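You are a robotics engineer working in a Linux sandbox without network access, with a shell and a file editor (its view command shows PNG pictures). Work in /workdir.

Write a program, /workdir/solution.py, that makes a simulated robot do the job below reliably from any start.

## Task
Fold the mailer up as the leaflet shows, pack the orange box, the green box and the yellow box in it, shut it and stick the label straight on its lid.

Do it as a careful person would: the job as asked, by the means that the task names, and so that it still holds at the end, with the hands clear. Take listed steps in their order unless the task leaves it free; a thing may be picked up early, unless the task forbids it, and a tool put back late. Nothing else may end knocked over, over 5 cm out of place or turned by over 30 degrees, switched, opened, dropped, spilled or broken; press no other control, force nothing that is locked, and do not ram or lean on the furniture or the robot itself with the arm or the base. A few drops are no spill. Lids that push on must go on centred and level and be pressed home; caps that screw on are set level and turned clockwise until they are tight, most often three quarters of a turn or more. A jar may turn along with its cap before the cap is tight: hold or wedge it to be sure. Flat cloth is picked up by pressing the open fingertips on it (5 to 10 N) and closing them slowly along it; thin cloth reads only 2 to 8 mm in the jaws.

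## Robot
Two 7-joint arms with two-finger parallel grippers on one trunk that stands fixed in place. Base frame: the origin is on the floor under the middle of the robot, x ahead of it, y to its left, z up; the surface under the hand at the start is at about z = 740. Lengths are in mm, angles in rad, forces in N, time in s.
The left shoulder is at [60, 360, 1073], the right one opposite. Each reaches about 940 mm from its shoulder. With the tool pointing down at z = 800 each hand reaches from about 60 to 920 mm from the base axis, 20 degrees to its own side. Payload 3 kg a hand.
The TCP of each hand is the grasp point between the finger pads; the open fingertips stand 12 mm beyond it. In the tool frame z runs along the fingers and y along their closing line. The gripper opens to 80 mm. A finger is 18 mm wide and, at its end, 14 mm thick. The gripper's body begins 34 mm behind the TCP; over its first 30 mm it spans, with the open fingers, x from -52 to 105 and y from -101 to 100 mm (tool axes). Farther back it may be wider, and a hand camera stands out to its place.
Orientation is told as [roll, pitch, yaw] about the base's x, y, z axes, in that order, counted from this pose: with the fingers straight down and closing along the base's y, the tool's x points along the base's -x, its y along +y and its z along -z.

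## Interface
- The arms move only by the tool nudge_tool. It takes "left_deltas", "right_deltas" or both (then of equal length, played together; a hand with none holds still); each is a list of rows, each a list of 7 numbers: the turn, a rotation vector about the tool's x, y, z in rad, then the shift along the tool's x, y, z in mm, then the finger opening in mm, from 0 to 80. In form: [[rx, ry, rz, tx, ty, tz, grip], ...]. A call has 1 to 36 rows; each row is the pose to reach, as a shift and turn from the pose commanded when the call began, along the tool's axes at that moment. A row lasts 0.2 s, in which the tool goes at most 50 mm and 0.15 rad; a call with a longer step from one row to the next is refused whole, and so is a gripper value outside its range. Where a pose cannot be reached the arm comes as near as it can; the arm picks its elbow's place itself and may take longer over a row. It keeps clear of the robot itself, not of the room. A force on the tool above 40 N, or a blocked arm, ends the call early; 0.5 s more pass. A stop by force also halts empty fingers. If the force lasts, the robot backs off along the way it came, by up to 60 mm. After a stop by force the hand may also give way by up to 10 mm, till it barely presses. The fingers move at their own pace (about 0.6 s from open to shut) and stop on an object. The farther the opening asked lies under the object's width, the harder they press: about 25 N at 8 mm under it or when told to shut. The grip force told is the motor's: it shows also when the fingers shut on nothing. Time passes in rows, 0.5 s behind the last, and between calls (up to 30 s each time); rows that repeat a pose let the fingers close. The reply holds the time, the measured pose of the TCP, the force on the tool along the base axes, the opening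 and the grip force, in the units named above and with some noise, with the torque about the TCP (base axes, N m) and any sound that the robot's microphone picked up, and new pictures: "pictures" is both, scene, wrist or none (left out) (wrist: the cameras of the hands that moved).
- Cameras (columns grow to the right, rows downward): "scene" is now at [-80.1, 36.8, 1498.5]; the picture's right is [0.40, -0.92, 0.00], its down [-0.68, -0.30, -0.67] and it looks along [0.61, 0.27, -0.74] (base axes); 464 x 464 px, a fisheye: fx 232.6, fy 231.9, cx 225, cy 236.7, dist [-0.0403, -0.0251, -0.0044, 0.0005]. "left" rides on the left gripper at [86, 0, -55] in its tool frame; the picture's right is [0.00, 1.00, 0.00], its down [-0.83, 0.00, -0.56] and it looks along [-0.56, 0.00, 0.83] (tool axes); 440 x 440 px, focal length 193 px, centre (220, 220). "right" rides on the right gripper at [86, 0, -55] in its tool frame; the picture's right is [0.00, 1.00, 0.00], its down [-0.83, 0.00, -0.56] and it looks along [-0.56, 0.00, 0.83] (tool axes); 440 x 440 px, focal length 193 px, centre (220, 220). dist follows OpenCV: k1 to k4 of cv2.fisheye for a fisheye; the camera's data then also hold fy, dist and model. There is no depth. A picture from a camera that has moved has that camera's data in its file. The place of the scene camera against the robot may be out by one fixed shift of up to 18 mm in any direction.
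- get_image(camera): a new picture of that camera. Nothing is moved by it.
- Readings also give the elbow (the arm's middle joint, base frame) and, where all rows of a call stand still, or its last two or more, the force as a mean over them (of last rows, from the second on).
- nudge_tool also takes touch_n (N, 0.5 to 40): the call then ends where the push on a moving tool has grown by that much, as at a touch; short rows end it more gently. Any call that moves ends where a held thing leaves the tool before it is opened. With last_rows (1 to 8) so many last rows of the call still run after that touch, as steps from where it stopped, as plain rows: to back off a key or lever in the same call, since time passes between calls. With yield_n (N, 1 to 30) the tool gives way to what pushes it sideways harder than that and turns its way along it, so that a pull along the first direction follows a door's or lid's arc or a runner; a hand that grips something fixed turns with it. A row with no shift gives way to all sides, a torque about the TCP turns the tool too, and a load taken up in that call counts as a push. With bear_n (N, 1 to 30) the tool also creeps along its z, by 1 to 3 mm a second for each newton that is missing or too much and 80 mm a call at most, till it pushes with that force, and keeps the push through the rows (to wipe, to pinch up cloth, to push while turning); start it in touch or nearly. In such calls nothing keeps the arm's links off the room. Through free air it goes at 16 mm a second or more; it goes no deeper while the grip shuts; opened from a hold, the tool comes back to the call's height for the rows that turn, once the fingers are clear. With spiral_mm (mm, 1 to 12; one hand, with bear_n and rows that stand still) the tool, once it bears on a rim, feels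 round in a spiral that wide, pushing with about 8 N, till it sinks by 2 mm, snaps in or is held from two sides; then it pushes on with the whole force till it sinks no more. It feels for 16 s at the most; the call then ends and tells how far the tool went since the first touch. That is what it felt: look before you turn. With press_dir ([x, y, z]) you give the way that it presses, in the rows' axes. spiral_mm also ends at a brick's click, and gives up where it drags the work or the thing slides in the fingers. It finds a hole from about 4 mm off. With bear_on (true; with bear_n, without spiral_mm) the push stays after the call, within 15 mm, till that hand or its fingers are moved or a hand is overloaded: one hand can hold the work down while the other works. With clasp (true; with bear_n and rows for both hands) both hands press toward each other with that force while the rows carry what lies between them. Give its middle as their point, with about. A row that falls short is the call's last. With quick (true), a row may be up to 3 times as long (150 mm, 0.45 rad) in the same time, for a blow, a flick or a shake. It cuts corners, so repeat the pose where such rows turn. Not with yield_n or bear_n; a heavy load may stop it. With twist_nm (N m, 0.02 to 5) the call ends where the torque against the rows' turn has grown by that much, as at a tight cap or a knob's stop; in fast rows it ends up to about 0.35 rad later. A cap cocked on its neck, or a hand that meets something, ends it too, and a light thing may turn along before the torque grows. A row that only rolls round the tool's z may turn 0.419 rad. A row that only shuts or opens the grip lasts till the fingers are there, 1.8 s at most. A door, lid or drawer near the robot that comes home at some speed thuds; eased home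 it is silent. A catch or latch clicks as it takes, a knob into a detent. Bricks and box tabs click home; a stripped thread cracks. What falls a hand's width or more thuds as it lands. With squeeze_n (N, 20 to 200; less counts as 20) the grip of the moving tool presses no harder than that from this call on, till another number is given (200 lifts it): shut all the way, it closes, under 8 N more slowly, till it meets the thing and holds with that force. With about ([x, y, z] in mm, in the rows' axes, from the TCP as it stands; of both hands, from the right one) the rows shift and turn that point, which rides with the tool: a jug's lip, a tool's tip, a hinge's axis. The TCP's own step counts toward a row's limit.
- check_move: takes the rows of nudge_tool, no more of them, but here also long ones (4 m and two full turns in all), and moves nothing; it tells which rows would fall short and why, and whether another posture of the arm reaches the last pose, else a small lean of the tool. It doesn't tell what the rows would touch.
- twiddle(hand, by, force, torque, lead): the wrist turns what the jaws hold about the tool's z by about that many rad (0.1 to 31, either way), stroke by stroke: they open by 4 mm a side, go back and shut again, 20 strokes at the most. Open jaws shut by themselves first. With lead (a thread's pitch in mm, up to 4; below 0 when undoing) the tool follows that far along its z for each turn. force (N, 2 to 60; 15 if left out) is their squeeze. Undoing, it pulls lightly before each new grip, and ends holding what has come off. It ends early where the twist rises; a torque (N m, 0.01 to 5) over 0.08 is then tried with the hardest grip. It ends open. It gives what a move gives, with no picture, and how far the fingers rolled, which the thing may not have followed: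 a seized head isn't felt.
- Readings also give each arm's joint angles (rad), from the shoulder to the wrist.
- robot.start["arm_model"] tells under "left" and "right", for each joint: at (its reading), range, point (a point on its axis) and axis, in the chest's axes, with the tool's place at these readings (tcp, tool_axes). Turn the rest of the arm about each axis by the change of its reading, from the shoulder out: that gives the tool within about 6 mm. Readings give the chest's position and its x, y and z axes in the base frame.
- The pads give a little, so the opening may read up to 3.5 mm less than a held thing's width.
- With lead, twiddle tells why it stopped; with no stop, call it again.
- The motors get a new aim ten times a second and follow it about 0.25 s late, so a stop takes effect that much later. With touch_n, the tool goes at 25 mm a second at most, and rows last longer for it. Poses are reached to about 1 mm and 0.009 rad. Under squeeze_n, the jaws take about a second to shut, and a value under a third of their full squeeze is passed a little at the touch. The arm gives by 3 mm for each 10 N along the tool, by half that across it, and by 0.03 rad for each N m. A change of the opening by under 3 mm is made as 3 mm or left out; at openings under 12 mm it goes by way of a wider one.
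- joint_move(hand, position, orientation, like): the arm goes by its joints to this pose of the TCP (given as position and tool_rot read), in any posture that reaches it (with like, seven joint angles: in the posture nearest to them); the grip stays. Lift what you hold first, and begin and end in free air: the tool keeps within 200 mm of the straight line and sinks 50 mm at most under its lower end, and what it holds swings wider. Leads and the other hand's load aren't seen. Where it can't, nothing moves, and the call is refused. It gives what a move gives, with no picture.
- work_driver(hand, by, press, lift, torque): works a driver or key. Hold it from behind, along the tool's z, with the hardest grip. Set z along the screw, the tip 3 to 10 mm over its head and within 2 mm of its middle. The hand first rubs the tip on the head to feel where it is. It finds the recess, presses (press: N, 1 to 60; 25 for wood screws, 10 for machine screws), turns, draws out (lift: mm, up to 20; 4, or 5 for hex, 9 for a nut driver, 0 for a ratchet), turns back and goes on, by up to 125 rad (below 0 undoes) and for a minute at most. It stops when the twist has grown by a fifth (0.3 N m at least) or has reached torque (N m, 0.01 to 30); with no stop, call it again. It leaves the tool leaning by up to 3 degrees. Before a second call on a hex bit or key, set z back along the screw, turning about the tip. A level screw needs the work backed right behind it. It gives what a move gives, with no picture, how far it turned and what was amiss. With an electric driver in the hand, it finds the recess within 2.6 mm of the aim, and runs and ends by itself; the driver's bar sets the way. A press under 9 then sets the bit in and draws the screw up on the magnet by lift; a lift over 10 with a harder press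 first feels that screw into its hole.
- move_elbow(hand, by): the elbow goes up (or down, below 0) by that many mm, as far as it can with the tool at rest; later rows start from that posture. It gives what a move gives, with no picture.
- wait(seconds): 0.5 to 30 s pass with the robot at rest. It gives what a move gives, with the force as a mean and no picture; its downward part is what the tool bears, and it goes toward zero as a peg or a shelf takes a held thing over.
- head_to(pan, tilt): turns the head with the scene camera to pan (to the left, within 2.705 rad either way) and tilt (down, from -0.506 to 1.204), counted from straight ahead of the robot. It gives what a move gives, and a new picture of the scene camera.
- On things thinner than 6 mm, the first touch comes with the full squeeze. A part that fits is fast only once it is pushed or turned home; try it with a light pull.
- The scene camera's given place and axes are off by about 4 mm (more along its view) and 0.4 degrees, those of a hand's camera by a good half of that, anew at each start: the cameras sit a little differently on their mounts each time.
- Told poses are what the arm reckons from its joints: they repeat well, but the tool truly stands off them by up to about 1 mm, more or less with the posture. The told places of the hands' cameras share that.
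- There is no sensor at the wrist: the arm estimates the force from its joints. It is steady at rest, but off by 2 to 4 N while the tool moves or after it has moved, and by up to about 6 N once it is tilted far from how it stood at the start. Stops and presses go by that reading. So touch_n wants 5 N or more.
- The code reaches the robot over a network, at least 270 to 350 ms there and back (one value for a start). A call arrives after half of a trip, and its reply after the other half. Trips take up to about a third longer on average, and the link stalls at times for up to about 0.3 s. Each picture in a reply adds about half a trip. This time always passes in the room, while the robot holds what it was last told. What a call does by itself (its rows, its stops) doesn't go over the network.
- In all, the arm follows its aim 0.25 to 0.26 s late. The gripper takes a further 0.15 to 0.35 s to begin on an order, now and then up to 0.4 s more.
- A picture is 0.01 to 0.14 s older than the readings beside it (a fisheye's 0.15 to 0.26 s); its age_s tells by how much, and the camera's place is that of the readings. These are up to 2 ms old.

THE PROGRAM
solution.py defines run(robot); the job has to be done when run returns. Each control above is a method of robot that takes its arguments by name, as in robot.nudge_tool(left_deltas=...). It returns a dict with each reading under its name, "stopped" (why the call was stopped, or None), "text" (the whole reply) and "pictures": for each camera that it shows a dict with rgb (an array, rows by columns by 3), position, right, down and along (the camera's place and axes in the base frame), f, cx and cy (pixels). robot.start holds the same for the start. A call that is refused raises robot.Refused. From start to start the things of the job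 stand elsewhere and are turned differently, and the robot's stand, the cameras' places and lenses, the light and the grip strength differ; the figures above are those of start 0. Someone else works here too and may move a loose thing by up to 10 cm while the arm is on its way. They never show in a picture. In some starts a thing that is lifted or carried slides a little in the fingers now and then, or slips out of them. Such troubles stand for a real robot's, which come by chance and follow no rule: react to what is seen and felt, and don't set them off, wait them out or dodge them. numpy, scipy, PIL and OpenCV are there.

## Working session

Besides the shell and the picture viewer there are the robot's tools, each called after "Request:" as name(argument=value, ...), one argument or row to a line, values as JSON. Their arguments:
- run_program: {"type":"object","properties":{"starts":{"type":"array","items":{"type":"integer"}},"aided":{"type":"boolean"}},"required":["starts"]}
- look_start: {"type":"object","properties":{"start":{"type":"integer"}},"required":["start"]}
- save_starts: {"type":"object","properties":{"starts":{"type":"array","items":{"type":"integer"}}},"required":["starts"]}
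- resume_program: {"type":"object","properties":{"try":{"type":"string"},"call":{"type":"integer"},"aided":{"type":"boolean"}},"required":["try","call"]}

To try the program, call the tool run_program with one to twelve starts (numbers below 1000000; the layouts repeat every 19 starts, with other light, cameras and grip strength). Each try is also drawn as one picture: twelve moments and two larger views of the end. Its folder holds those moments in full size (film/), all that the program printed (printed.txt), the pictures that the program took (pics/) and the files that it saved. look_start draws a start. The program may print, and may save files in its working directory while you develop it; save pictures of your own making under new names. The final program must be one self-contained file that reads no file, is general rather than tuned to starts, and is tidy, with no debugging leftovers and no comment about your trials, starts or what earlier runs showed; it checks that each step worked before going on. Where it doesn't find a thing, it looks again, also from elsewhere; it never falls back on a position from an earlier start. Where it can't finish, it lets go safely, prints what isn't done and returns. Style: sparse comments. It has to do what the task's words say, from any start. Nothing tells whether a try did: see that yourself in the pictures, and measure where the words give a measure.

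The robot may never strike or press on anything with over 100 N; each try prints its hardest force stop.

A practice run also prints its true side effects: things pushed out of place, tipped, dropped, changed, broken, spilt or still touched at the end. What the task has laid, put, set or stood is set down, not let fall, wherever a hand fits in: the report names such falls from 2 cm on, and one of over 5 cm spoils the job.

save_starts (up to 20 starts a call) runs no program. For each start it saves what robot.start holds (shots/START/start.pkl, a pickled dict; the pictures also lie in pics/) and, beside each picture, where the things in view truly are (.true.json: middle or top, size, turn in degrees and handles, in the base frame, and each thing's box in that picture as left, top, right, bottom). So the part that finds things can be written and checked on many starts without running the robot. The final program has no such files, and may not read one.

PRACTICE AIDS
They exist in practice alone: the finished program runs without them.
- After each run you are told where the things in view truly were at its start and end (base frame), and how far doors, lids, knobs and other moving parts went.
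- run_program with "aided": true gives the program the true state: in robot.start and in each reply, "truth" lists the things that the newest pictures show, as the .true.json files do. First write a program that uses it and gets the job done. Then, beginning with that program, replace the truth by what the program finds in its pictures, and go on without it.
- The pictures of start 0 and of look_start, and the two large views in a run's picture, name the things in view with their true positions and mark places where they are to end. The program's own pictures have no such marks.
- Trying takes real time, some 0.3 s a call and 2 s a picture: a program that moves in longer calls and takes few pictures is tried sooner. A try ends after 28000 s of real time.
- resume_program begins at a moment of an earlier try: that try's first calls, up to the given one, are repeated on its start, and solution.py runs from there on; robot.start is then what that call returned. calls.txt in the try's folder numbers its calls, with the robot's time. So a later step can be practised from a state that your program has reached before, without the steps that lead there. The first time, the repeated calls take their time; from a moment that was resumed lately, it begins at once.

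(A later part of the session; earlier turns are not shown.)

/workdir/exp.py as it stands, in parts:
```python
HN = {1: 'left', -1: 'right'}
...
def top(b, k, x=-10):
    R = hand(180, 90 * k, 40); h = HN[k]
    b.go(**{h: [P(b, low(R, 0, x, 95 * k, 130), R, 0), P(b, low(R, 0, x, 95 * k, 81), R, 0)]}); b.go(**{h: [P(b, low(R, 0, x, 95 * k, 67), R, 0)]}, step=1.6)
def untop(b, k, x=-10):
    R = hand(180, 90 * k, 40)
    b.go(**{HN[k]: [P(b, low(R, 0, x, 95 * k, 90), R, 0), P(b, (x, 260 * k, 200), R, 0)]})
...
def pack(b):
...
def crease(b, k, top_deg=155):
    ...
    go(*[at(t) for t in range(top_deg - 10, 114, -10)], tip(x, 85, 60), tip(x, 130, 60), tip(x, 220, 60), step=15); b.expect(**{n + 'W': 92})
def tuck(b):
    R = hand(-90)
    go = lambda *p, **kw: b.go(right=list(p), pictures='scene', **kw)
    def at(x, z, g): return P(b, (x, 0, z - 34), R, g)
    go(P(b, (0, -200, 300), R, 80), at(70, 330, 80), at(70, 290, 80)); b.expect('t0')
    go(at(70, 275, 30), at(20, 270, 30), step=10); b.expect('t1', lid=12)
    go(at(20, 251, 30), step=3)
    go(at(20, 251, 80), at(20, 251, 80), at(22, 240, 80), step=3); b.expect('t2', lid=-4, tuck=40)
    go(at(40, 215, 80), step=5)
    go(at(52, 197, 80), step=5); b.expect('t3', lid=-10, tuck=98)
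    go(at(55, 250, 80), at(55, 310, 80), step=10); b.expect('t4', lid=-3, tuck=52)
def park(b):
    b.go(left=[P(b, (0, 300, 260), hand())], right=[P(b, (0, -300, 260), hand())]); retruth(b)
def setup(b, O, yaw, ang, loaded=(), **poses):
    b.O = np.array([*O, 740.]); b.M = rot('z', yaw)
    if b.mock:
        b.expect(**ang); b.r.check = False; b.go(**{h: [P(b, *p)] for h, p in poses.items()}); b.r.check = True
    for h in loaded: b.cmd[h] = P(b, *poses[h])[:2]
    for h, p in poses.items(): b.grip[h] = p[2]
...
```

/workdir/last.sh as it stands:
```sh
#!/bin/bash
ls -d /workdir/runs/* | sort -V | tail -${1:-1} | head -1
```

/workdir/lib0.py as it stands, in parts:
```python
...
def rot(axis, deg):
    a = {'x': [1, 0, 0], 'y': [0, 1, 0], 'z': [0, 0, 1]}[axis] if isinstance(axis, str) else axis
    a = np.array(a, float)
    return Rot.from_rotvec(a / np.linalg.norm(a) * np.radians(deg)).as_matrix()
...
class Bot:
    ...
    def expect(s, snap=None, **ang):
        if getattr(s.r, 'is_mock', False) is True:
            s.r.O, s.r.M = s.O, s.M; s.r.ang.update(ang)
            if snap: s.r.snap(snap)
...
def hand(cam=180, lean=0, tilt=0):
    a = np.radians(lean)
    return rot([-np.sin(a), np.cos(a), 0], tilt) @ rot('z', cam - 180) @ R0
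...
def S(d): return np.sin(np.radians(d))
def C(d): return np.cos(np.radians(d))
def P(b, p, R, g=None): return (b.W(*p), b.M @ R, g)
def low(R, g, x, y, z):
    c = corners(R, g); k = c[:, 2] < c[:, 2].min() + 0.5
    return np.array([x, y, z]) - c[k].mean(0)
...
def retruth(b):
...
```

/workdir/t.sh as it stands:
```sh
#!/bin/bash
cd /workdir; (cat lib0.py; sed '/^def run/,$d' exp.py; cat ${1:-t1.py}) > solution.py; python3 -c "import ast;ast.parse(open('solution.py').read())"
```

View /workdir/runs/051_start0/film.png

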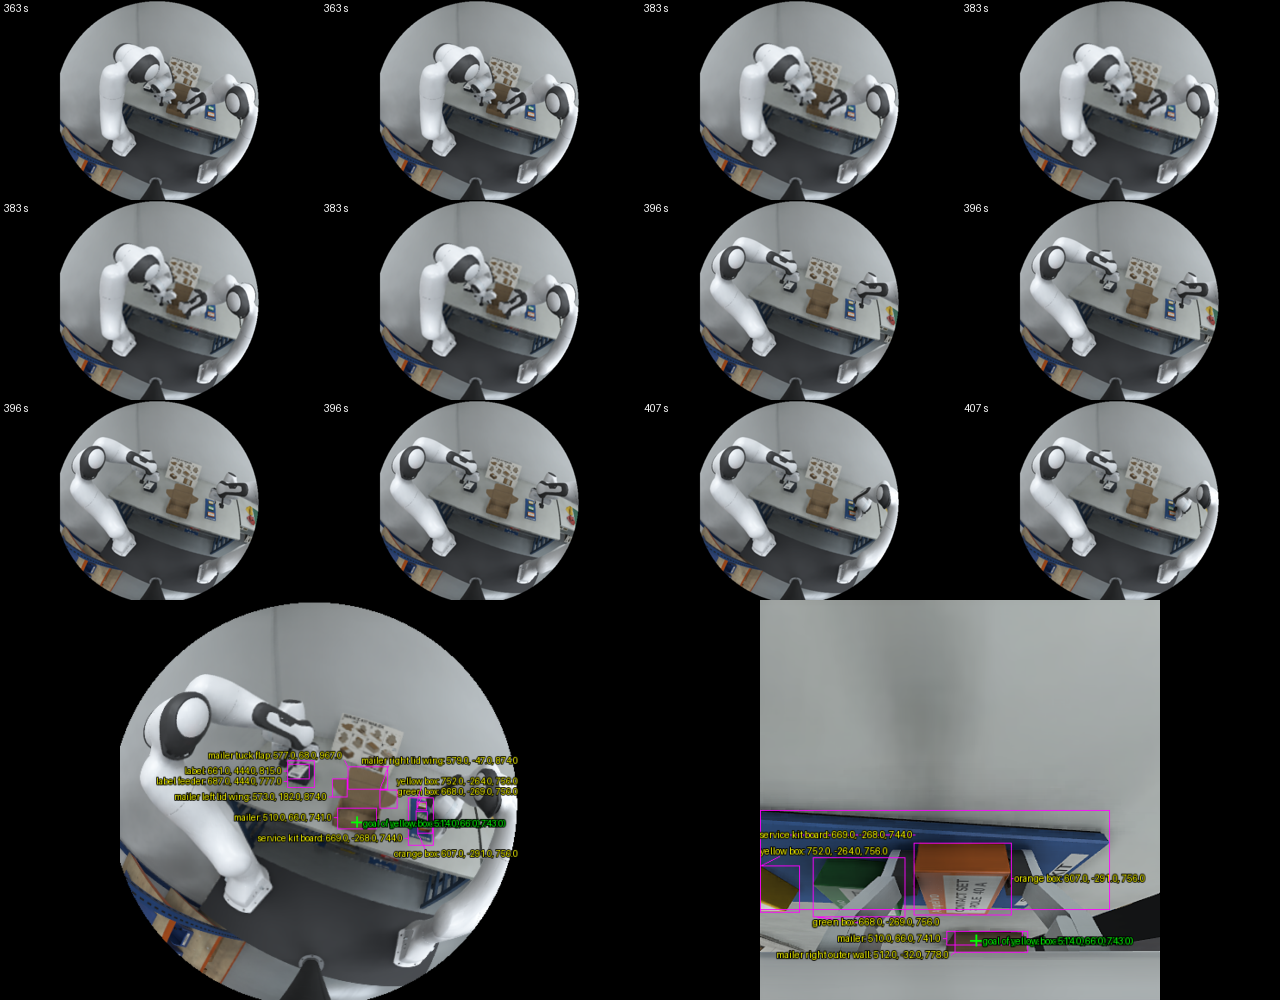

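```bash
cd /workdir && tail -12 runs/051_start0/calls.txt && cat > t1.py <<'E'
def run(robot):
    b = Bot(robot)
    setup(b, (510, 66), 1.3, dict(F=89, B=88, rW=-4, lW=-4, lO=90, lT=80, lI=100, rO=90, rT=80, rI=100, lFE=90, lBE=90, rFE=90, rBE=90), left=((0, 300, 260), hand(), 0), right=((0, -300, 260), hand(), 36))
    park(b); pack(b); park(b)
    top(b, 1, -20); crease(b, -1); untop(b, 1, -20); retruth(b)
    top(b, -1, -30); crease(b, 1); untop(b, -1, -30); park(b)
    tuck(b)
E
./t.sh
```

```text
121 385.5 s nudge_tool
122 387.4 s nudge_tool
123 390.7 s nudge_tool
124 392.9 s nudge_tool
125 395.4 s nudge_tool
126 395.8 s get_image
127 396.4 s get_image
128 400.4 s nudge_tool
129 401.9 s nudge_tool
130 403.4 s nudge_tool
131 405.4 s nudge_tool
132 406.9 s nudge_tool
```

Request:
resume_program(
  try="051_start0",
  call=125,
  aided=true,
)

```text
start 0: the program ran to its end; ended at 565 s after 57 calls; force stops 0; side effects: none; picture: runs/052_start0/film.png
truly, at the start (base frame, mm): mailer middle [523.0, 65.0, 741.0], turned -95.0 degrees; orange box middle [584.0, -273.0, 756.0], turned -84.0 degrees; mailer inside top [527.0, 64.0, 743.0], turned -95.0 degrees; green box middle [668.0, -269.0, 756.0], turned -91.0 degrees; yellow box middle [752.0, -264.0, 756.0], turned -85.0 degrees; label middle [661.0, 444.0, 815.0], turned -91.0 degrees; mailer left back ear middle [629.0, 179.0, 741.0], turned to 0.0 degrees (shut 90.0, open 0.0); mailer left outer wall middle [534.0, 199.0, 741.0], turned to 0.0 degrees (shut 90.0, open 0.0); mailer left wall top middle [537.0, 239.0, 741.0], turned to 0.0 degrees (shut 90.0, open 0.0); mailer left inner wall middle [540.0, 278.0, 741.0], turned to 0.0 degrees (shut 90.0, open 0.0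); mailer left lid wing middle [726.0, 163.0, 741.0], turned to 0.0 degrees (shut 90.0, open 0.0); mailer right inner wall middle [506.0, -149.0, 741.0], turned to 0.0 degrees (shut 90.0, open 0.0); mailer back wall middle [621.0, 57.0, 741.0], turned to -0.0 degrees (shut 90.0, open 0.0); service kit board middle [669.0, -268.0, 744.0], turned -87.0 degrees; mailer left front ear middle [437.0, 195.0, 741.0], turned to -0.0 degrees (shut 90.0, open 0.0); mailer right wall top middle [509.0, -110.0, 741.0], turned to 0.0 degrees (shut 90.0, open 0.0)
truly, at the end (base frame, mm): mailer middle [514.0, 67.0, 741.0], turned -89.0 degrees; orange box middle [536.0, 19.0, 751.0], turned -179.0 degrees; mailer inside top [517.0, 67.0, 743.0], turned -89.0 degrees; green box middle [541.0, 72.0, 751.0], turned -179.0 degrees; yellow box middle [544.0, 120.0, 751.0], turned -179.0 degrees; label middle [661.0, 444.0, 815.0], turned -91.0 degrees; mailer tuck flap middle [482.0, 66.0, 934.0], turned to 10.8 degrees (shut 90.0, open 0.0); mailer lid middle [541.0, 68.0, 863.0], turned to 36.4 degrees (shut 90.0, open 0.0); mailer left lid wing middle [516.0, 154.0, 847.0], turned to 90.7 degrees (shut 90.0, open 0.0); mailer right lid wing middle [521.0, -20.0, 847.0], turned to 90.5 degrees (shut 90.0, open 0.0); mailer left wall top middle [511.0, 162.0, 815.0], turned to 77.6 degrees (shut 90.0, open 0.0); mailer right wall top middle [516.0, -28.0, 815.0], turned to 82.2 degrees (shut 90.0, open 0.0); mailer back wall middle [575.0, 68.0, 778.0], turned to 89.3 degrees (shut 90.0, open 0.0); mailer right inner wall middle [516.0, -24.0, 779.0], turned to 97.2 degrees (shut 90.0, open 0.0); mailer left outer wall middle [511.0, 165.0, 778.0], turned to 89.7 degrees (shut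 90.0, open 0.0); mailer right outer wall middle [516.0, -32.0, 778.0], turned to 89.7 degrees (shut 90.0, open 0.0)
truly, parts that move: mailer left back ear turns from 90 (shut) to 0 (open) degrees: 0 at the start, 0 to 89.7 on the way, 89.7 at the end; mailer left outer wall turns from 90 (shut) to 0 (open) degrees: 0 at the start, 0 to 90.3 on the way, 89.7 at the end; mailer left wall top turns from 90 (shut) to 0 (open) degrees: 0 at the start, 0 to 79.1 on the way, 77.6 at the end; mailer left inner wall turns from 90 (shut) to 0 (open) degrees: 0 at the start, 0 to 101.7 on the way, 101.7 at the end; mailer left lid wing turns from 90 (shut) to 0 (open) degrees: 0 at the start, -3.8 to 155.2 on the way, 90.7 at the end; mailer right inner wall turns from 90 (shut) to 0 (open) degrees: 0 at the start, 0 to 97.2 on the way, 97.2 at the end; mailer back wall turns from 90 (shut) to 0 (open) degrees: -0 at the start, -0 to 91.1 on the way, 89.3 at the end; mailer left front ear turns from 90 (shut) to 0 (open) degrees: -0 at the start, -0 to 90 on the way, 89.6 at the end
```

```bash
cd /workdir && cat runs/052_start0/log.txt | cut -c1-200 | sed -e 's/ lI=[0-9.]* lO=[0-9.]* lT=[0-9.]*//' -e 's/ r[IOT]=[0-9.]*//g' -e 's/ [lr][BF]E=[0-9.]*//g'; ls runs/052_start0/pics | grep png | tr '\n' ' '
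```

```text
t=396 l(-0,300,260) e(-0.5,0.2,-0.3) F(1,-1,-2) w0 r(-0,-300,261) e(-0.3,0.4,0.6) F(-2,-1,0) w36  
frame [509.7  66.  740. ] 1.3
     M=([510.0, 66.0, 741.0], -89.0, 0) lW=-3.8 rW=-4.1
t=402 l(-0,300,260) e(-0.6,0.3,-0.1) F(1,-2,0) w0 r(69,-367,117) e(0.1,0.2,0.4) F(1,-1,0) w60  
     M=([510.0, 66.0, 741.0], -89.0, 0) lO=89.7 lT=78.7 lW=-3.8 rW=-4.1
90 [584.0, -273.0, 756.0]
t=403 l(-0,300,260) e(-0.6,0.2,-0.1) F(1,-1,-0) w0 r(69,-367,72) e(0.6,0.9,0.7) F(-0,-0,1) w60  
     M=([510.0, 66.0, 741.0], -89.0, 0) lO=89.7 lT=78.7 lW=-3.8 rW=-4.1
45 [601.0, -286.0, 756.0]
t=405 l(0,300,260) e(-0.3,0.1,-0.2) F(0,-1,-0) w0 r(87,-380,49) e(0.2,0.5,-0.0) F(0,-0,1) w60  
     M=([510.0, 66.0, 741.0], -89.0, 0) lO=89.7 lT=78.7 lW=-3.8 rW=-4.1
22 [609.0, -291.0, 756.0]
t=407 l(-0,300,260) e(-0.8,0.3,0.0) F(0,-1,-0) w0 r(89,-380,35) e(2.0,0.4,7.9) F(-6,0,16) w59  
t=410 l(0,300,260) e(-0.2,0.1,-0.2) F(0,-0,-1) w0 r(87,-380,152) e(0.3,0.5,0.5) F(-0,-0,-1) w45  
orange box z 39.2 palm 28.0 drop 13.4 low 1.0
t=416 l(0,300,260) e(-0.3,-0.2,-0.1) F(1,-2,-1) w0 r(-22,-32,64) e(0.7,0.7,0.2) F(-2,-1,-1) w45  
t=418 l(-0,300,260) e(-0.4,-0.0,-0.1) F(1,-2,-1) w0 r(-22,-40,41) e(0.9,1.0,1.6) F(-3,-1,2) w45  
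     B=89.2 F=89.3 M=([510.0, 66.0, 741.0], -89.0, 0) lI=100.6 lO=89.7
t=422 l(0,300,260) e(-0.0,-0.4,0.0) F(0,-1,-1) w0 r(-24,-200,135) e(1.0,0.1,-0.1) F(0,1,1) w53  
t=426 l(0,300,260) e(-0.2,0.1,-0.2) F(2,-1,-2) w0 r(236,-351,117) e(0.2,0.1,0.6) F(-0,1,-1) w50  
     M=([510.0, 66.0, 741.0], -89.0, 0) lW=-3.8 rW=-4.1
90 [752.0, -264.0, 756.0]
t=428 l(0,300,260) e(-0.3,0.1,-0.1) F(2,-1,-2) w0 r(236,-352,73) e(0.3,-0.3,1.1) F(2,1,0) w50  
     M=([510.0, 66.0, 741.0], -89.0, 0) lW=-3.8 rW=-4.1
45 [752.0, -264.0, 756.0]
t=429 l(0,300,260) e(-0.1,0.1,-0.2) F(2,-2,-1) w0 r(236,-352,49) e(0.5,-0.6,0.4) F(1,-0,1) w50  
     M=([510.0, 66.0, 741.0], -89.0, 0) lW=-3.8 rW=-4.1
22 [752.0, -264.0, 756.0]
t=431 l(0,300,260) e(-0.1,-0.0,-0.2) F(2,-2,-1) w0 r(236,-352,28) e(0.7,-0.4,0.8) F(0,0,0) w50  
t=434 l(0,300,260) e(0.1,-0.0,-0.2) F(2,-1,-1) w0 r(235,-352,152) e(-0.3,-0.3,0.3) F(1,0,-1) w35  
yellow box z 34.1 palm 29.5 drop 10.2 low 1.0
t=440 l(0,300,260) e(-0.1,-0.1,-0.1) F(3,-0,-0) w0 r(-11,37,59) e(1.3,0.5,0.1) F(0,-1,0) w35  
t=442 l(0,300,260) e(-0.1,-0.0,-0.2) F(3,-0,-0) w0 r(-10,47,34) e(1.7,0.5,0.1) F(0,0,-1) w35  
     B=89.2 F=89.3 M=([510.0, 66.0, 741.0], -89.0, 0) lW=-3.8
t=447 l(0,300,260) e(-0.1,0.1,-0.2) F(4,-0,0) w0 r(-24,-200,135) e(0.8,0.3,0.1) F(-1,0,0) w43  
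t=450 l(-0,300,260) e(-0.5,0.3,-0.1) F(3,0,0) w0 r(152,-364,116) e(0.7,0.0,0.4) F(2,-0,-0) w56  
     M=([510.0, 66.0, 741.0], -89.0, 0) lW=-3.8 rW=-4.1
90 [672.0, -272.0, 756.0]
t=452 l(-0,300,260) e(-0.6,0.2,0.0) F(3,-0,0) w0 r(152,-364,71) e(0.3,-0.5,0.3) F(0,-0,-0) w56  
     M=([510.0, 66.0, 741.0], -89.0, 0) lW=-3.8 rW=-4.1
45 [672.0, -272.0, 756.0]
t=453 l(-0,300,260) e(-0.6,0.1,0.0) F(2,-0,0) w0 r(152,-363,49) e(0.2,0.5,1.1) F(1,1,1) w56  
     M=([510.0, 66.0, 741.0], -89.0, 0) lW=-3.8 rW=-4.1
22 [672.0, -272.0, 756.0]
t=455 l(-0,300,260) e(-0.5,0.1,0.0) F(2,-0,0) w0 r(151,-364,27) e(0.1,-0.6,0.7) F(1,0,0) w56  
t=458 l(0,300,260) e(-0.3,0.1,-0.1) F(2,0,-0) w0 r(151,-364,151) e(-0.5,0.2,-0.0) F(1,1,-1) w41  
green box z 43.5 palm 43.5 drop 14.7 low 3.3
t=464 l(-0,300,260) e(-0.6,-0.1,0.1) F(1,0,-0) w0 r(-14,3,68) e(1.5,0.2,-0.5) F(0,-1,0) w41  
t=466 l(-0,300,260) e(-0.5,0.1,0.0) F(1,-0,-0) w0 r(-15,4,43) e(1.2,0.4,-0.4) F(-1,-1,1) w41  
     B=89.2 F=89.3 M=([510.0, 67.0, 741.0], -89.0, 0)
t=471 l(-0,300,260) e(-0.4,0.3,-0.2) F(2,-1,-1) w0 r(-24,-199,135) e(0.9,0.8,0.3) F(-1,1,-0) w49  
t=473 l(-0,300,260) e(-0.1,-0.1,0.0) F(1,1,0) w0 r(-0,-300,260) e(-0.1,0.1,-0.1) F(-0,-1,0) w49  
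frame [510.3  66.7 740. ] 1.3
     M=([510.0, 67.0, 741.0], -89.0, 0) lW=-3.8 rW=-4.1
t=476 l(-20,92,100) e(-0.1,-0.1,0.7) F(2,-2,1) w0 r(-1,-300,260) e(-0.2,0.5,0.0) F(-1,-1,-0) w49  
t=478 l(-20,91,92) e(-0.1,-0.9,7.2) F(-3,-2,19) w0 r(-1,-300,260) e(-0.4,0.2,0.1) F(-0,0,0) w49  
t=484 l(-20,91,92) e(0.1,-0.8,7.1) F(-2,-1,19) w0 r(136,-147,147) e(0.2,-0.2,-0.3) F(5,2,-1) w60  
     B=89.3 F=89.4 M=([511.0, 67.0, 741.0], -89.0, 0) lW=-3.8 rW=-4.1
t=487 l(-20,92,92) e(0.2,-0.5,7.1) F(-2,-1,18) w0 r(71,-124,147) e(0.5,-0.5,0.2) F(6,-1,-1) w60  
     F=89.4 M=([511.0, 67.0, 742.0], -89.0, 0) lW=-3.8 lid=2.5 rW=53.1
t=489 l(-20,92,92) e(0.4,0.1,7.2) F(-2,0,19) w0 r(54,-86,148) e(0.9,-0.4,0.6) F(5,0,-1) w60  
     F=89.4 M=([511.0, 67.0, 743.0], -89.0, 1) lW=-3.8 lid=2.4 rW=113.4
t=492 l(-19,91,92) e(0.5,-0.6,7.1) F(-1,-1,18) w0 r(58,-63,148) e(0.9,-0.6,0.5) F(5,0,-0) w21  
     M=([511.0, 67.0, 742.0], -89.0, 0) lW=-3.8 lid=-2.0 rW=154.6
t=502 l(-19,92,92) e(0.8,-0.4,7.0) F(-1,-1,17) w0 r(54,-232,147) e(0.4,-0.2,0.0) F(5,2,-1) w60  
     B=89.5 F=89.5 M=([511.0, 67.0, 741.0], -89.0, 0) lW=-3.8 rW=90.7
t=505 l(-20,259,200) e(-0.1,-0.6,0.2) F(1,-1,-1) w0 r(55,-232,147) e(0.9,-0.2,-0.4) F(6,2,-1) w60  
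frame [511.3  66.7 740. ] 1.3
     M=([511.0, 67.0, 741.0], -89.0, 0) lO=89.7 lT=78.8 lW=-3.8 rW=90.7
t=509 l(-21,260,200) e(-0.2,-0.3,0.4) F(1,-1,-1) w0 r(-29,-92,99) e(0.8,0.1,0.2) F(3,1,-0) w0  
t=512 l(-21,260,200) e(-0.4,-0.2,0.5) F(1,-1,-2) w0 r(-29,-91,93) e(1.0,1.0,7.6) F(-2,1,19) w0  
t=517 l(136,147,147) e(-0.2,-0.2,0.1) F(4,-1,-1) w60 r(-29,-91,93) e(1.3,0.9,7.5) F(-2,2,19) w0  
     B=89.5 F=89.5 M=([511.0, 67.0, 741.0], -88.0, 0) lO=89.7 lT=78.8 lW=-3.8 rW=90.6
t=520 l(69,126,148) e(-0.9,1.8,0.5) F(5,3,1) w60 r(-29,-92,93) e(1.2,-0.3,7.5) F(-2,-1,20) w0  
     F=89.5 M=([511.0, 67.0, 743.0], -88.0, 1) lW=46.7 lid=4.2 rW=90.7
t=522 l(53,86,148) e(-0.2,0.7,1.1) F(2,1,-1) w60 r(-29,-92,93) e(1.4,-0.2,7.5) F(-1,-0,19) w0  
     F=89.5 M=([512.0, 67.0, 743.0], -88.0, 1) lI=100.9 lT=78.4 lW=114.2 lid=2.3 rW=90.7
t=525 l(57,62,147) e(-0.6,0.2,0.1) F(1,1,-1) w21 r(-28,-91,93) e(1.9,0.8,7.6) F(-1,0,19) w0  
     F=89.5 M=([512.0, 67.0, 742.0], -89.0, 0) lI=101.3 lW=155.2 lid=-1.9 rW=90.6
t=534 l(53,232,148) e(-0.8,0.2,0.7) F(4,-2,0) w60 r(-28,-91,93) e(2.1,0.7,7.6) F(0,-0,19) w0  
     B=89.5 F=89.5 M=([512.0, 67.0, 741.0], -89.0, 0) lO=89.7 lT=78.0 lW=90.8 rW=90.5
t=537 l(54,232,147) e(-0.2,0.2,0.2) F(5,-1,-1) w60 r(-30,-259,199) e(0.3,1.3,-0.5) F(3,0,-1) w0  
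t=542 l(0,301,261) e(0.2,0.9,0.7) F(2,-0,1) w60 r(0,-300,260) e(0.1,-0.3,-0.2) F(-0,1,-0) w0  
frame [512.3  66.7 740. ] 1.3
     M=([512.0, 67.0, 741.0], -89.0, 0) lW=90.7 rW=90.5
t=547 l(-1,301,261) e(0.4,0.7,0.6) F(2,0,2) w60 r(71,1,256) e(1.4,0.5,-0.2) F(-1,0,-0) w80  
     B=89.5 M=([512.0, 67.0, 741.0], -89.0, 0) lW=90.7 rW=90.5
t=550 l(-1,301,261) e(0.4,0.5,0.6) F(2,0,2) w60 r(21,1,236) e(1.4,0.5,-0.1) F(1,-1,1) w30  
     B=91.1 F=89.5 M=([512.0, 67.0, 742.0], -89.0, 1) lI=101.4 lT=77.9 lW=90.7 lid=8.0 rW=90.5
t=552 l(-1,300,261) e(0.1,0.4,0.8) F(2,0,2) w60 r(22,1,224) e(2.0,1.0,7.1) F(-2,-3,12) w30  
     B=91.0 F=89.5 M=([512.0, 67.0, 741.0], -89.0, 0) lI=101.4 lT=77.9 lW=90.7 lid=9.2 rW=90.5
t=556 l(-1,300,261) e(0.1,0.4,0.8) F(2,0,1) w60 r(25,1,214) e(2.6,0.8,8.4) F(-2,-3,15) w80  
     B=89.8 F=89.5 M=([513.0, 67.0, 749.0], -89.0, 8) lI=101.6 lT=77.8 lW=90.7 lid=8.9 rW=90.5 tuck=34.7
t=558 l(-1,301,261) e(0.2,0.5,0.7) F(2,0,1) w60 r(42,1,183) e(1.5,1.3,2.2) F(-1,0,4) w80  
     F=89.5 M=([537.0, 67.0, 788.0], -89.0, 50) lW=90.7 lid=67.0 rW=90.5 tuck=19.6
t=560 l(-1,301,261) e(0.2,0.5,0.7) F(2,0,1) w60 r(53,1,164) e(1.1,1.0,1.3) F(-1,1,4) w80  
     F=89.5 M=([552.0, 68.0, 797.0], -89.0, 67) lI=101.6 lT=77.7 lW=90.7 lid=84.4 rW=90.5 tuck=19.5
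t=564 l(-1,301,261) e(0.5,0.5,0.6) F(2,0,1) w60 r(56,0,276) e(0.8,0.5,-0.4) F(-1,1,-0) w80  
     B=89.3 M=([514.0, 67.0, 741.0], -89.0, 0) lW=90.7 lid=36.4 rW=90.5 tuck=10.8
171_scene.png 172_right.png 173_right.png 174_right.png 175_right.png 179_right.png 182_right.png 183_right.png 184_right.png 188_right.png 191_right.png 192_right.png 193_right.png 197_right.png 201_scene.png 204_right.png 204_scene.png 205_right.png 205_scene.png 206_right.png 206_scene.png 207_right.png 207_scene.png 209_right.png 209_scene.png 211_scene.png 214_left.png 214_scene.png 215_left.png 215_scene.png 216_left.png 216_scene.png 217_left.png 217_scene.png 219_left.png 219_scene.png 222_scene.png 223_scene.png 224_scene.png 225_scene.png 226_scene.png 227_scene.png 228_scene.png 229_scene.png 
```

View /workdir/runs/052_start0/film.png

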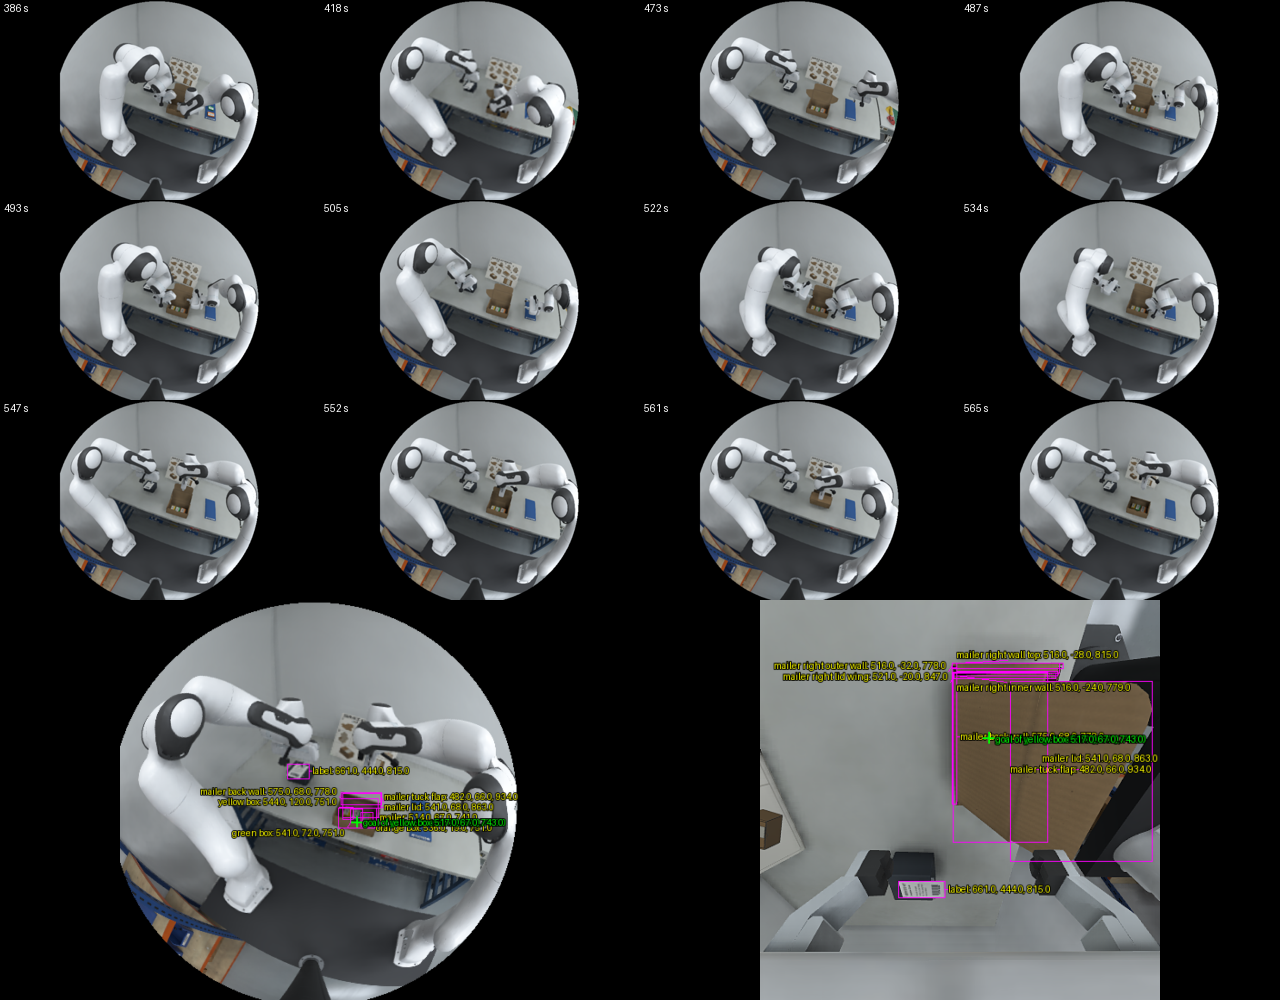

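```bash
cd /workdir && tail -12 runs/052_start0/calls.txt
python3 - <<'E'
s=open('exp.py').read()
a=s.index('def tuck(b):'); e=s.index('def park(b):')
new='''def pin(b, k, x=-35):
    R = hand(-90 * k, 90 * k, 75); h = HN[k]
    b.go(**{h: [P(b, low(R, 0, x, 170 * k, 150), R, 0), P(b, low(R, 0, x, 96 * k, 95), R, 0), P(b, low(R, 0, x, 96 * k, 81), R, 0)]}); b.go(**{h: [P(b, low(R, 0, x, 96 * k, 68), R, 0)]}, step=1.6)
def unpin(b, k, x=-35):
    R = hand(-90 * k, 90 * k, 75)
    b.go(**{HN[k]: [P(b, low(R, 0, x, 96 * k, 90), R, 0), P(b, (x, 230 * k, 170), R, 0)]})
def knee(phi): return np.array([62.2 - 119.5 * S(phi), 74.5 + 119.5 * C(phi)])
def tuck(b):
    R = hand(90)
    go = lambda *p, **kw: b.go(left=list(p), pictures='both', **kw)
    def at(x, z, g): return P(b, (x, 0, z - 34), R, g)
    go(P(b, (0, 200, 300), R, 80), at(65, 330, 80), at(65, 290, 80)); b.expect('t0')
    go(at(65, 275, 30), at(20, 270, 30), step=10); b.expect('t1', lid=12)
    go(at(20, 251, 30), step=3)
    go(at(20, 251, 80), at(20, 251, 80), at(22, 240, 80), step=3); b.expect('t2', lid=-4, tuck=40)
    go(at(40, 215, 80), step=5)
    go(at(56, 196, 80), step=5); b.expect('t3', lid=-12, tuck=102)
    go(at(66, 191, 80), step=5)
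    go(at(55, 250, 80), at(55, 310, 80), step=10); b.expect('t4', lid=-3, tuck=55)
def close(b):
    R = hand(90)
    go = lambda *p, **kw: b.go(left=list(p), pictures='both', **kw)
    def at(xf, z, g): return P(b, (xf + g / 2, 0, z + 12), R, g)
    def on(phi, tau, d):
        a = phi + tau; return knee(phi) + d * np.array([-S(a), C(a)]) + 1.5 * np.array([C(a), S(a)])
    def hug(phi, tau, d):
        x, z = on(phi, tau, d); back = 62.2 - (z - 74.5) * np.tan(np.radians(phi)) + 1.5 / C(phi)
        return at(x, z, min(80, back - x))
    go(at(25, 250, 60), at(25, 232, 60), step=10)
    go(at(27, 215, 60), step=5); b.expect('c0', tuck=72)
    go(at(27, 195, 60), step=5); b.expect('c1', tuck=90)
    go(at(22, 180, 60), hug(0, 112, 48), step=5); b.expect('c2', lid=0, tuck=112)
    D = lambda p: np.interp(p, [0, 20, 40, 61], [48, 48, 44, 36])
    go(*[hug(p, 112, D(p)) for p in range(3, 31, 3)]); b.expect('c3', lid=30)
    go(*[hug(p, 112, D(p)) for p in range(33, 58, 3)]); b.expect('c4', lid=57)
    go(*[hug(p, np.interp(p, [61, 70], [112, 104]), np.interp(p, [58, 70], [37, 27])) for p in range(58, 71, 2)]); b.expect('c5', lid=70, tuck=104)
    def lid(phi, r): return at(62.2 - r * S(phi) + 1.5 * C(phi) - 80, 74.5 + r * C(phi) + 1.5 * S(phi), 80)
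    go(lid(70, 50), lid(72, 75), lid(80, 95), step=4); b.expect('c6', lid=80, tuck=96)
    go(lid(88, 100), lid(92, 100), lid(92, 100), step=2); b.expect('c7', lid=90, tuck=90)
    go(lid(70, 100), at(-120, 200, 80), step=15)
'''
open('exp.py','w').write(s[:a]+new+s[e:])
E
cat > t1.py <<'E'
def run(robot):
    b = Bot(robot)
    setup(b, (512.3, 66.7), 1.3, dict(F=89, B=89, rW=91, lW=91, lO=90, lT=80, lI=100, rO=90, rT=80, rI=100, lFE=90, lBE=90, rFE=90, rBE=90), left=((0, 300, 260), hand(), 60), right=((0, -300, 260), hand(), 0))
    pin(b, -1); tuck(b); close(b); unpin(b, -1); park(b)
E
./t.sh && python3 mock.py 0 | tail -40
```

```text
171 530.4 s wait
172 534.4 s nudge_tool
173 536.9 s nudge_tool
174 541.5 s nudge_tool
175 541.8 s get_image
176 547.2 s nudge_tool
177 549.9 s nudge_tool
178 552.4 s nudge_tool
179 556.0 s nudge_tool
180 558.4 s nudge_tool
181 560.5 s nudge_tool
182 564.0 s nudge_tool
3  rfing+/rO:-5.5 rfing-/rO:-5.5 rfing+/rT:-4.7 rfing-/rT:-4.7
5  lfing+/tuck:-12.6
6  lbody/tuck:-5.9 lblock/tuck:4.1
7  lbody/tuck:-16.9 lblock/tuck:-6.9
8  lbody/tuck:-33.5 lblock/tuck:-22.9 lfing+/tuck:-9.8 lfing+/lid:-5.0 lcam/tuck:-4.5 lstalk/tuck:1.6
9  lbody/tuck:-52.5 lblock/tuck:-24.1 lcam/tuck:-8.5 lstalk/tuck:-0.9 lbody/lid:2.3
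10  lbody/tuck:-2.6 lbody/lid:-0.3
11  lbody/tuck:5.9
12  lfing-/tuck:-4.4
13  lfing-/tuck:-8.1
14  lfing-/tuck:-17.6
15  lfing-/tuck:-19.7 lfing+/lid:-8.9 lfing+/tuck:-7.5
16  lfing+/tuck:-25.2 lfing+/lid:-7.9 lbody/tuck:-6.7 lbody/lid:-5.3
17  lbody/tuck:-30.9 lbody/lid:-30.7 lfing+/lid:-24.2 lblock/tuck:-13.6 lcam/tuck:-4.0 lblock/lid:-2.4 lcam/lW:0.9
18  lfing+/lid:-10.5 lbody/lid:-7.9 lbody/tuck:-6.9 lblock/lid:4.0 lblock/tuck:5.0
19  lfing+/lid:-18.3
20  lfing+/lid:-20.9
```

Request:
resume_program(
  try="052_start0",
  call=175,
  aided=true,
)

```text
start 0: the program crashed; ended at 568 s after 7 calls; force stops 1, the hardest at 42 N; side effects: sk box flap is still touched; sk box right roll is still touched; picture: runs/053_start0/film.png
truly, at the start (base frame, mm): mailer middle [523.0, 65.0, 741.0], turned -95.0 degrees; orange box middle [584.0, -273.0, 756.0], turned -84.0 degrees; mailer inside top [527.0, 64.0, 743.0], turned -95.0 degrees; green box middle [668.0, -269.0, 756.0], turned -91.0 degrees; yellow box middle [752.0, -264.0, 756.0], turned -85.0 degrees; label middle [661.0, 444.0, 815.0], turned -91.0 degrees; mailer left back ear middle [629.0, 179.0, 741.0], turned to 0.0 degrees (shut 90.0, open 0.0); mailer left outer wall middle [534.0, 199.0, 741.0], turned to 0.0 degrees (shut 90.0, open 0.0); mailer left wall top middle [537.0, 239.0, 741.0], turned to 0.0 degrees (shut 90.0, open 0.0); mailer left inner wall middle [540.0, 278.0, 741.0], turned to 0.0 degrees (shut 90.0, open 0.0); mailer left lid wing middle [726.0, 163.0, 741.0], turned to 0.0 degrees (shut 90.0, open 0.0); mailer right inner wall middle [506.0, -149.0, 741.0], turned to 0.0 degrees (shut 90.0, open 0.0); mailer back wall middle [621.0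, 57.0, 741.0], turned to -0.0 degrees (shut 90.0, open 0.0); service kit board middle [669.0, -268.0, 744.0], turned -87.0 degrees; mailer left front ear middle [437.0, 195.0, 741.0], turned to -0.0 degrees (shut 90.0, open 0.0); mailer right wall top middle [509.0, -110.0, 741.0], turned to 0.0 degrees (shut 90.0, open 0.0)
truly, at the end (base frame, mm): mailer middle [518.0, 67.0, 741.0], turned -91.0 degrees; orange box middle [512.0, 20.0, 751.0], turned 177.0 degrees; mailer inside top [522.0, 67.0, 743.0], turned -91.0 degrees; green box middle [515.0, 71.0, 751.0], turned 180.0 degrees; yellow box middle [520.0, 118.0, 751.0], turned -178.0 degrees; label middle [661.0, 444.0, 815.0], turned -91.0 degrees; mailer tuck flap middle [573.0, 66.0, 956.0], turned to 54.0 degrees (shut 90.0, open 0.0); mailer right wall top middle [517.0, -28.0, 815.0], turned to 82.5 degrees (shut 90.0, open 0.0); mailer right outer wall middle [517.0, -31.0, 778.0], turned to 89.7 degrees (shut 90.0, open 0.0); mailer right inner wall middle [517.0, -24.0, 779.0], turned to 96.9 degrees (shut 90.0, open 0.0); mailer lid middle [590.0, 66.0, 874.0], turned to -4.7 degrees (shut 90.0, open 0.0); mailer right lid wing middle [562.0, -20.0, 877.0], turned to 90.5 degrees (shut 90.0, open 0.0); mailer left lid wing middle [564.0, 153.0, 877.0], turned to 90.7 degrees (shut 90.0, open 0.0); mailer front wall middle [457.0, 68.0, 778.0], turned to 89.6 degrees (shut 90.0, open 0.0); mailer back wall middle [581.0, 66.0, 778.0], turned to 87.8 degrees (shut 90.0, open 0.0); mailer left wall top middle [519.0, 162.0, 815.0], turned to 77.0 degrees (shut 90.0, open 0.0)
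truly, parts that move: mailer left back ear turns from 90 (shut) to 0 (open) degrees: 0 at the start, 0 to 0 on the way, 0 at the end; mailer left outer wall turns from 90 (shut) to 0 (open) degrees: 0 at the start, 0 to 90.3 on the way, 89.7 at the end; mailer left wall top turns from 90 (shut) to 0 (open) degrees: 0 at the start, 0 to 79.1 on the way, 77 at the end; mailer left inner wall turns from 90 (shut) to 0 (open) degrees: 0 at the start, 0 to 101.3 on the way, 101.3 at the end; mailer left lid wing turns from 90 (shut) to 0 (open) degrees: 0 at the start, -3.8 to 155.2 on the way, 90.7 at the end; mailer right inner wall turns from 90 (shut) to 0 (open) degrees: 0 at the start, 0 to 96.9 on the way, 96.9 at the end; mailer back wall turns from 90 (shut) to 0 (open) degrees: -0 at the start, -0 to 91 on the way, 87.8 at the end; mailer left front ear turns from 90 (shut) to 0 (open) degrees: -0 at the start, -0 to 90 on the way, 89.6 at the end
Traceback (most recent call last):
  File "solution.py", line 375, in run
    pin(b, -1); tuck(b); close(b); unpin(b, -1); park(b)
                ~~~~^^^
  File "solution.py", line 339, in tuck
    go(at(40, 215, 80), step=5)
    ~~^^^^^^^^^^^^^^^^^^^^^^^^^
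  File "solution.py", line 333, in <lambda>
    go = lambda *p, **kw: b.go(left=list(p), pictures='both', **kw)
                          ~~~~^^^^^^^^^^^^^^^^^^^^^^^^^^^^^^^^^^^^^
  File "solution.py", line 71, in go
    if s.last['stopped'] and 'passed its limit' in s.last['stopped']: raise RuntimeError(s.last['stopped'])
                                                                      ^^^^^^^^^^^^^^^^^^^^^^^^^^^^^^^^^^^^^
RuntimeError: stopped in row 7 (left hand): the force on the tool passed its limit at 42 N (the readings are from after the stop); the commanded pose is now the measured one
```

```bash
cd /workdir && cat > lg.sh <<'E'
#!/bin/bash
d=${1:-$(./last.sh)}
cut -c1-230 $d/log.txt | sed -e 's/ [lr][IOT]=[0-9.]*//g' -e 's/ [lr][BF]E=[0-9.]*//g'
E
chmod +x lg.sh; ./lg.sh
```

```text
t=547 l(-1,301,260) e(-0.1,0.2,0.0) F(3,2,2) w60 r(-35,-104,94) e(0.4,1.4,1.2) F(5,2,0) w0  
t=550 l(-1,301,261) e(-0.4,-0.1,0.2) F(3,2,1) w60 r(-34,-103,88) e(0.8,1.8,8.0) F(-0,1,21) w0  
t=555 l(65,-1,256) e(-0.4,-0.7,-0.4) F(2,-2,-0) w80 r(-34,-103,88) e(1.2,1.8,8.0) F(3,1,20) w0  
     B=89.6 F=89.5 M=([512.0, 67.0, 741.0], -89.0, 0) rW=90.5
t=558 l(20,-1,235) e(-0.1,-1.2,-1.1) F(2,1,1) w30 r(-34,-103,88) e(1.3,1.8,8.0) F(3,1,20) w0  
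     B=91.0 F=89.5 M=([512.0, 67.0, 741.0], -89.0, 0) lW=90.7 lid=9.0 rW=90.5
t=561 l(20,-1,223) e(0.4,-0.8,5.7) F(-2,4,15) w30 r(-33,-103,88) e(1.5,1.8,8.1) F(4,1,20) w0  
     B=91.0 F=89.5 M=([512.0, 67.0, 741.0], -89.0, 0) lW=90.7 lid=9.7 rW=90.5
t=564 l(24,0,214) e(1.7,0.1,8.1) F(0,7,20) w80 r(-33,-103,88) e(1.6,1.8,8.1) F(4,1,20) w0  
     F=89.5 M=([512.0, 67.0, 741.0], -89.0, 0) lW=90.7 lid=-1.8 rW=90.5 tuck=38.4
t=567 l(44,-3,205) e(0.0,0.0,0.0) F(1,-1,4) w80 r(-32,-104,88) e(2.9,1.5,8.4) F(6,-0,2) w0 stopped in row 7 (left hand): the force on the tool passed its limit a ['stops so far: 1, the hardest at 42 N']
     B=88.0 F=89.6 M=([518.0, 67.0, 742.0], -91.0, 0) lW=90.7 lid=-5.2 rW=90.5 tuck=54.7
```

```bash
cd /workdir && grep -n "PAN" -A22 kin.py | sed -n 1,60p; sed -n 150,162p runs/052_start0/calls.txt
```

```text
111:PAN={'base':(None,None,None,sym([(-61.5,98.5),(61.5,98.5)])),
112- 'F':('base',(-61.5,0),(0,1),sym([(-134.5,95),(-61.5,95)])),
113- 'B':('base',(61.5,0),(0,-1),sym([(61.5,95),(134.5,95)])),
114- 'lid':('B',(134.5,0),(0,-1),sym([(134.5,87.5),(254,87.5)])),
115- 'tuck':('lid',(254,0),(0,-1),sym([(254,81.5),(302,81.5),(315,76),(320,64)]))}
116-for n,s in (('l',1),('r',-1)):
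117-    f=(lambda P:P) if s>0 else mir
118:    PAN[n+'FE']=('F',(0,95*s),(s,0),f(mx(EAR))); PAN[n+'BE']=('B',(0,95*s),(s,0),f(EAR))
119:    PAN[n+'O']=('base',(0,98.5*s),(s,0),f([(-62.3,98.5),(62.3,98.5),(62.3,171.4),(-62.3,171.4)]))
120:    PAN[n+'T']=(n+'O',(0,171.4*s),(s,0),f([(-58.5,171.4),(58.5,171.4),(58.5,178.2),(-58.5,178.2)]))
121:    PAN[n+'I']=(n+'T',(0,178.2*s),(s,0),f([(-58.3,178.2),(58.3,178.2),(55,248),(-55,248)]))
122:    PAN[n+'W']=('lid',(0,87.5*s),(s,0),f(WING))
123-def frames(ang):
124-    T={}
125:    for n,(par,pv,ax,poly) in PAN.items():
126-        if par is None: T[n]=(np.zeros(3),np.eye(3)); continue
127-        t,R=T[par]; Q=rot([*ax,0],ang.get(n,0)); c=np.array([*pv,1.5])
128-        T[n]=(t+R@(c-Q@c),R@Q)
129-    return T
130-def mailer_parts(ang,O=np.zeros(3),M=np.eye(3)):
131-    T=frames(ang)
132:    return [Cvx(n,[[x,y,z] for x,y in PAN[n][3] for z in (0,3)],(170,130,80)).moved(O+M@T[n][0],M@T[n][1]) for n in PAN]
133-def near(A,B,lim=10,skip=()):
134-    out=[]
135-    for a in A:
136-        la,ha=a.V.min(0),a.V.max(0)
137-        for b in B:
138-            if (a.name,b.name) in skip: continue
139-            if np.linalg.norm(np.maximum(0,np.maximum(la-b.V.max(0),b.V.min(0)-ha)))>lim: continue
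140-            d=gjk(a.V,b.V)
141-            if d<lim: out.append((round(d,1),a.name,b.name))
142-    return sorted(out)
143-def render(parts,centre,az,el,scale=1.0,size=(500,500),text=''):
144-    d=-np.array([np.cos(np.radians(el))*np.cos(np.radians(az)),np.cos(np.radians(el))*np.sin(np.radians(az)),np.sin(np.radians(el))])
145-    r=np.array([-np.sin(np.radians(az)),np.cos(np.radians(az)),0]); dn=np.cross(d,r)
146-    W,H=size; im=np.full((H,W,3),255,np.uint8); Z=np.full((H,W),1e9); I=np.full((H,W),-1)
147-    for k,c in enumerate(parts):
148-        U=(c.V-centre)@np.array([r,dn,d]).T*scale+[W/2,H/2,0]
149-        for f in c.faces():
150-            T=U[f]; n=np.cross(T[1]-T[0],T[2]-T[0])
151-            if abs(n[2])<1e-6: continue
152-            x0,y0=np.maximum(np.floor(T[:,:2].min(0)),0).astype(int); x1,y1=np.minimum(np.ceil(T[:,:2].max(0))+1,[W,H]).astype(int)
153-            if x1<=x0 or y1<=y0: continue
154-            m=np.zeros((y1-y0,x1-x0),np.uint8); cv2.fillConvexPoly(m,np.round((T[:,:2]-[x0,y0])*16).astype(np.int32),1,shift=4)
150 463.9 s nudge_tool
151 466.2 s nudge_tool
152 470.6 s nudge_tool
153 472.6 s nudge_tool
154 473.1 s get_image
155 475.7 s nudge_tool
156 478.5 s nudge_tool
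157 483.8 s nudge_tool
158 486.6 s nudge_tool
159 488.8 s nudge_tool
160 492.5 s nudge_tool
161 497.8 s wait
162 502.0 s nudge_tool
```

```bash
cd /workdir && python3 - <<'E'
s=open('exp.py').read()
a=s.index('def tuck(b):'); e=s.index('def close(b):')
new='''def tuck(b, k=-1, most=100):
    h = HN[k]
    go = lambda *p, **kw: b.go(**{h: list(p)}, pictures='both', **kw)
    def at(t, y, g, phi=0):
        x, z = knee(phi) + 48 * np.array([-S(t + phi), C(t + phi)])
        return P(b, (x, k * y, z), rot('y', -t - phi) @ hand(-90 * k, 90 * k, 90), g)
    go(at(0, 200, 70), at(0, 72, 70), step=25); b.expect('t0')
    go(*[at(0, 72, 0)] * 4)
    go(*[at(t, 72, 0) for t in range(5, 51, 5)]); b.expect('t1', tuck=50)
    go(*[at(t, 72, 0) for t in range(55, most + 1, 5)]); b.expect('t2', tuck=most)
    go(*[at(t, 72, 0) for t in range(most - 5, 59, -5)]); b.expect('t3', tuck=58)
    go(*[at(58, 72, 30)] * 3, at(58, 200, 30), step=25)
'''
open('exp.py','w').write(s[:a]+new+s[e:])
E
cat > t1.py <<'E'
def run(robot):
    b = Bot(robot)
    setup(b, (510.3, 66.7), 1.3, dict(F=89, B=89, rW=-4, lW=-4, lO=90, lT=80, lI=100, rO=90, rT=80, rI=100, lFE=90, lBE=90, rFE=90, rBE=90), left=((0, 300, 260), hand(), 0), right=((0, -300, 260), hand(), 49))
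    pin(b, 1); tuck(b); crease(b, -1); unpin(b, 1); retruth(b)
    pin(b, -1); crease(b, 1); b.go(left=[P(b, (0, 250, 300), hand(90), 60)]); close(b); unpin(b, -1); park(b)
E
./t.sh && python3 mock.py 0 | tail -40
```

```text
2  lbody/lW:-0.9
3  lfing+/lO:-5.5 lfing-/lO:-5.5 lfing+/lT:-4.7 lfing-/lT:-4.7 lbody/lW:-1.0
5  rfing+/tuck:-5.2
6  rfing+/tuck:-10.2
7  rfing+/tuck:-9.2 rblock/rW:0.7
8  rfing-/tuck:-11.4 rblock/rW:0.7
11  rfing-/rW:-7.3 rbody/rW:5.5
12  rfing-/rW:-18.0 rbody/rW:-3.2
13  rfing-/rW:-29.4 rbody/rW:3.2 rbody/lid:4.6
15  lbody/lW:-0.8
17  rfing+/rO:-5.5 rfing-/rO:-5.5 rfing+/rT:-4.7 rfing-/rT:-4.7
19  lfing+/lW:-7.3 lbody/lW:5.5
20  lfing+/lW:-18.0 lbody/lW:-3.2
21  lfing+/lW:-29.4 lbody/lW:3.2 lbody/lid:4.6
25  lfing-/tuck:-12.1
26  lfing-/tuck:-17.4
27  lfing-/tuck:-18.3
28  lfing+/tuck:-25.2 lfing+/lid:-7.9 lbody/tuck:-6.7 lbody/lid:-5.3
29  lbody/tuck:-30.9 lbody/lid:-30.7 lfing+/lid:-24.2 lblock/tuck:-13.6 lcam/tuck:-4.0 lblock/lid:-2.4 lcam/lW:0.9
30  lfing+/lid:-10.5 lbody/lid:-7.9 lbody/tuck:-6.9 lblock/lid:4.0 lblock/tuck:5.0
31  lfing+/lid:-18.3
32  lfing+/lid:-20.9/workdir/solution.py:63: UserWarning: Gimbal lock detected. Setting third angle to zero since it is not possible to uniquely determine all angles.
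  s.last = s.r.nudge_tool(**args)
```

```bash
cd /workdir && sed -i 's/def pin(b, k, x=-35)/def pin(b, k, x=-43)/; s/def unpin(b, k, x=-35)/def unpin(b, k, x=-43)/; s/knee(phi) + 48 \* np/knee(phi) + 52 * np/' exp.py && ./t.sh && python3 mock.py 0 2>&1 | head -8
```

```text
/workdir/solution.py:63: UserWarning: Gimbal lock detected. Setting third angle to zero since it is not possible to uniquely determine all angles.
  s.last = s.r.nudge_tool(**args)
3  lfing+/lO:-5.5 lfing-/lO:-5.5 lfing+/lT:-4.7 lfing-/lT:-4.7
5  rfing+/tuck:-5.2
6  rfing+/tuck:-10.6
7  rfing+/tuck:-9.6 rblock/rW:1.2
8  rfing-/tuck:-10.4 rblock/rW:1.2
11  rfing-/rW:-7.3 rbody/rW:5.5
```

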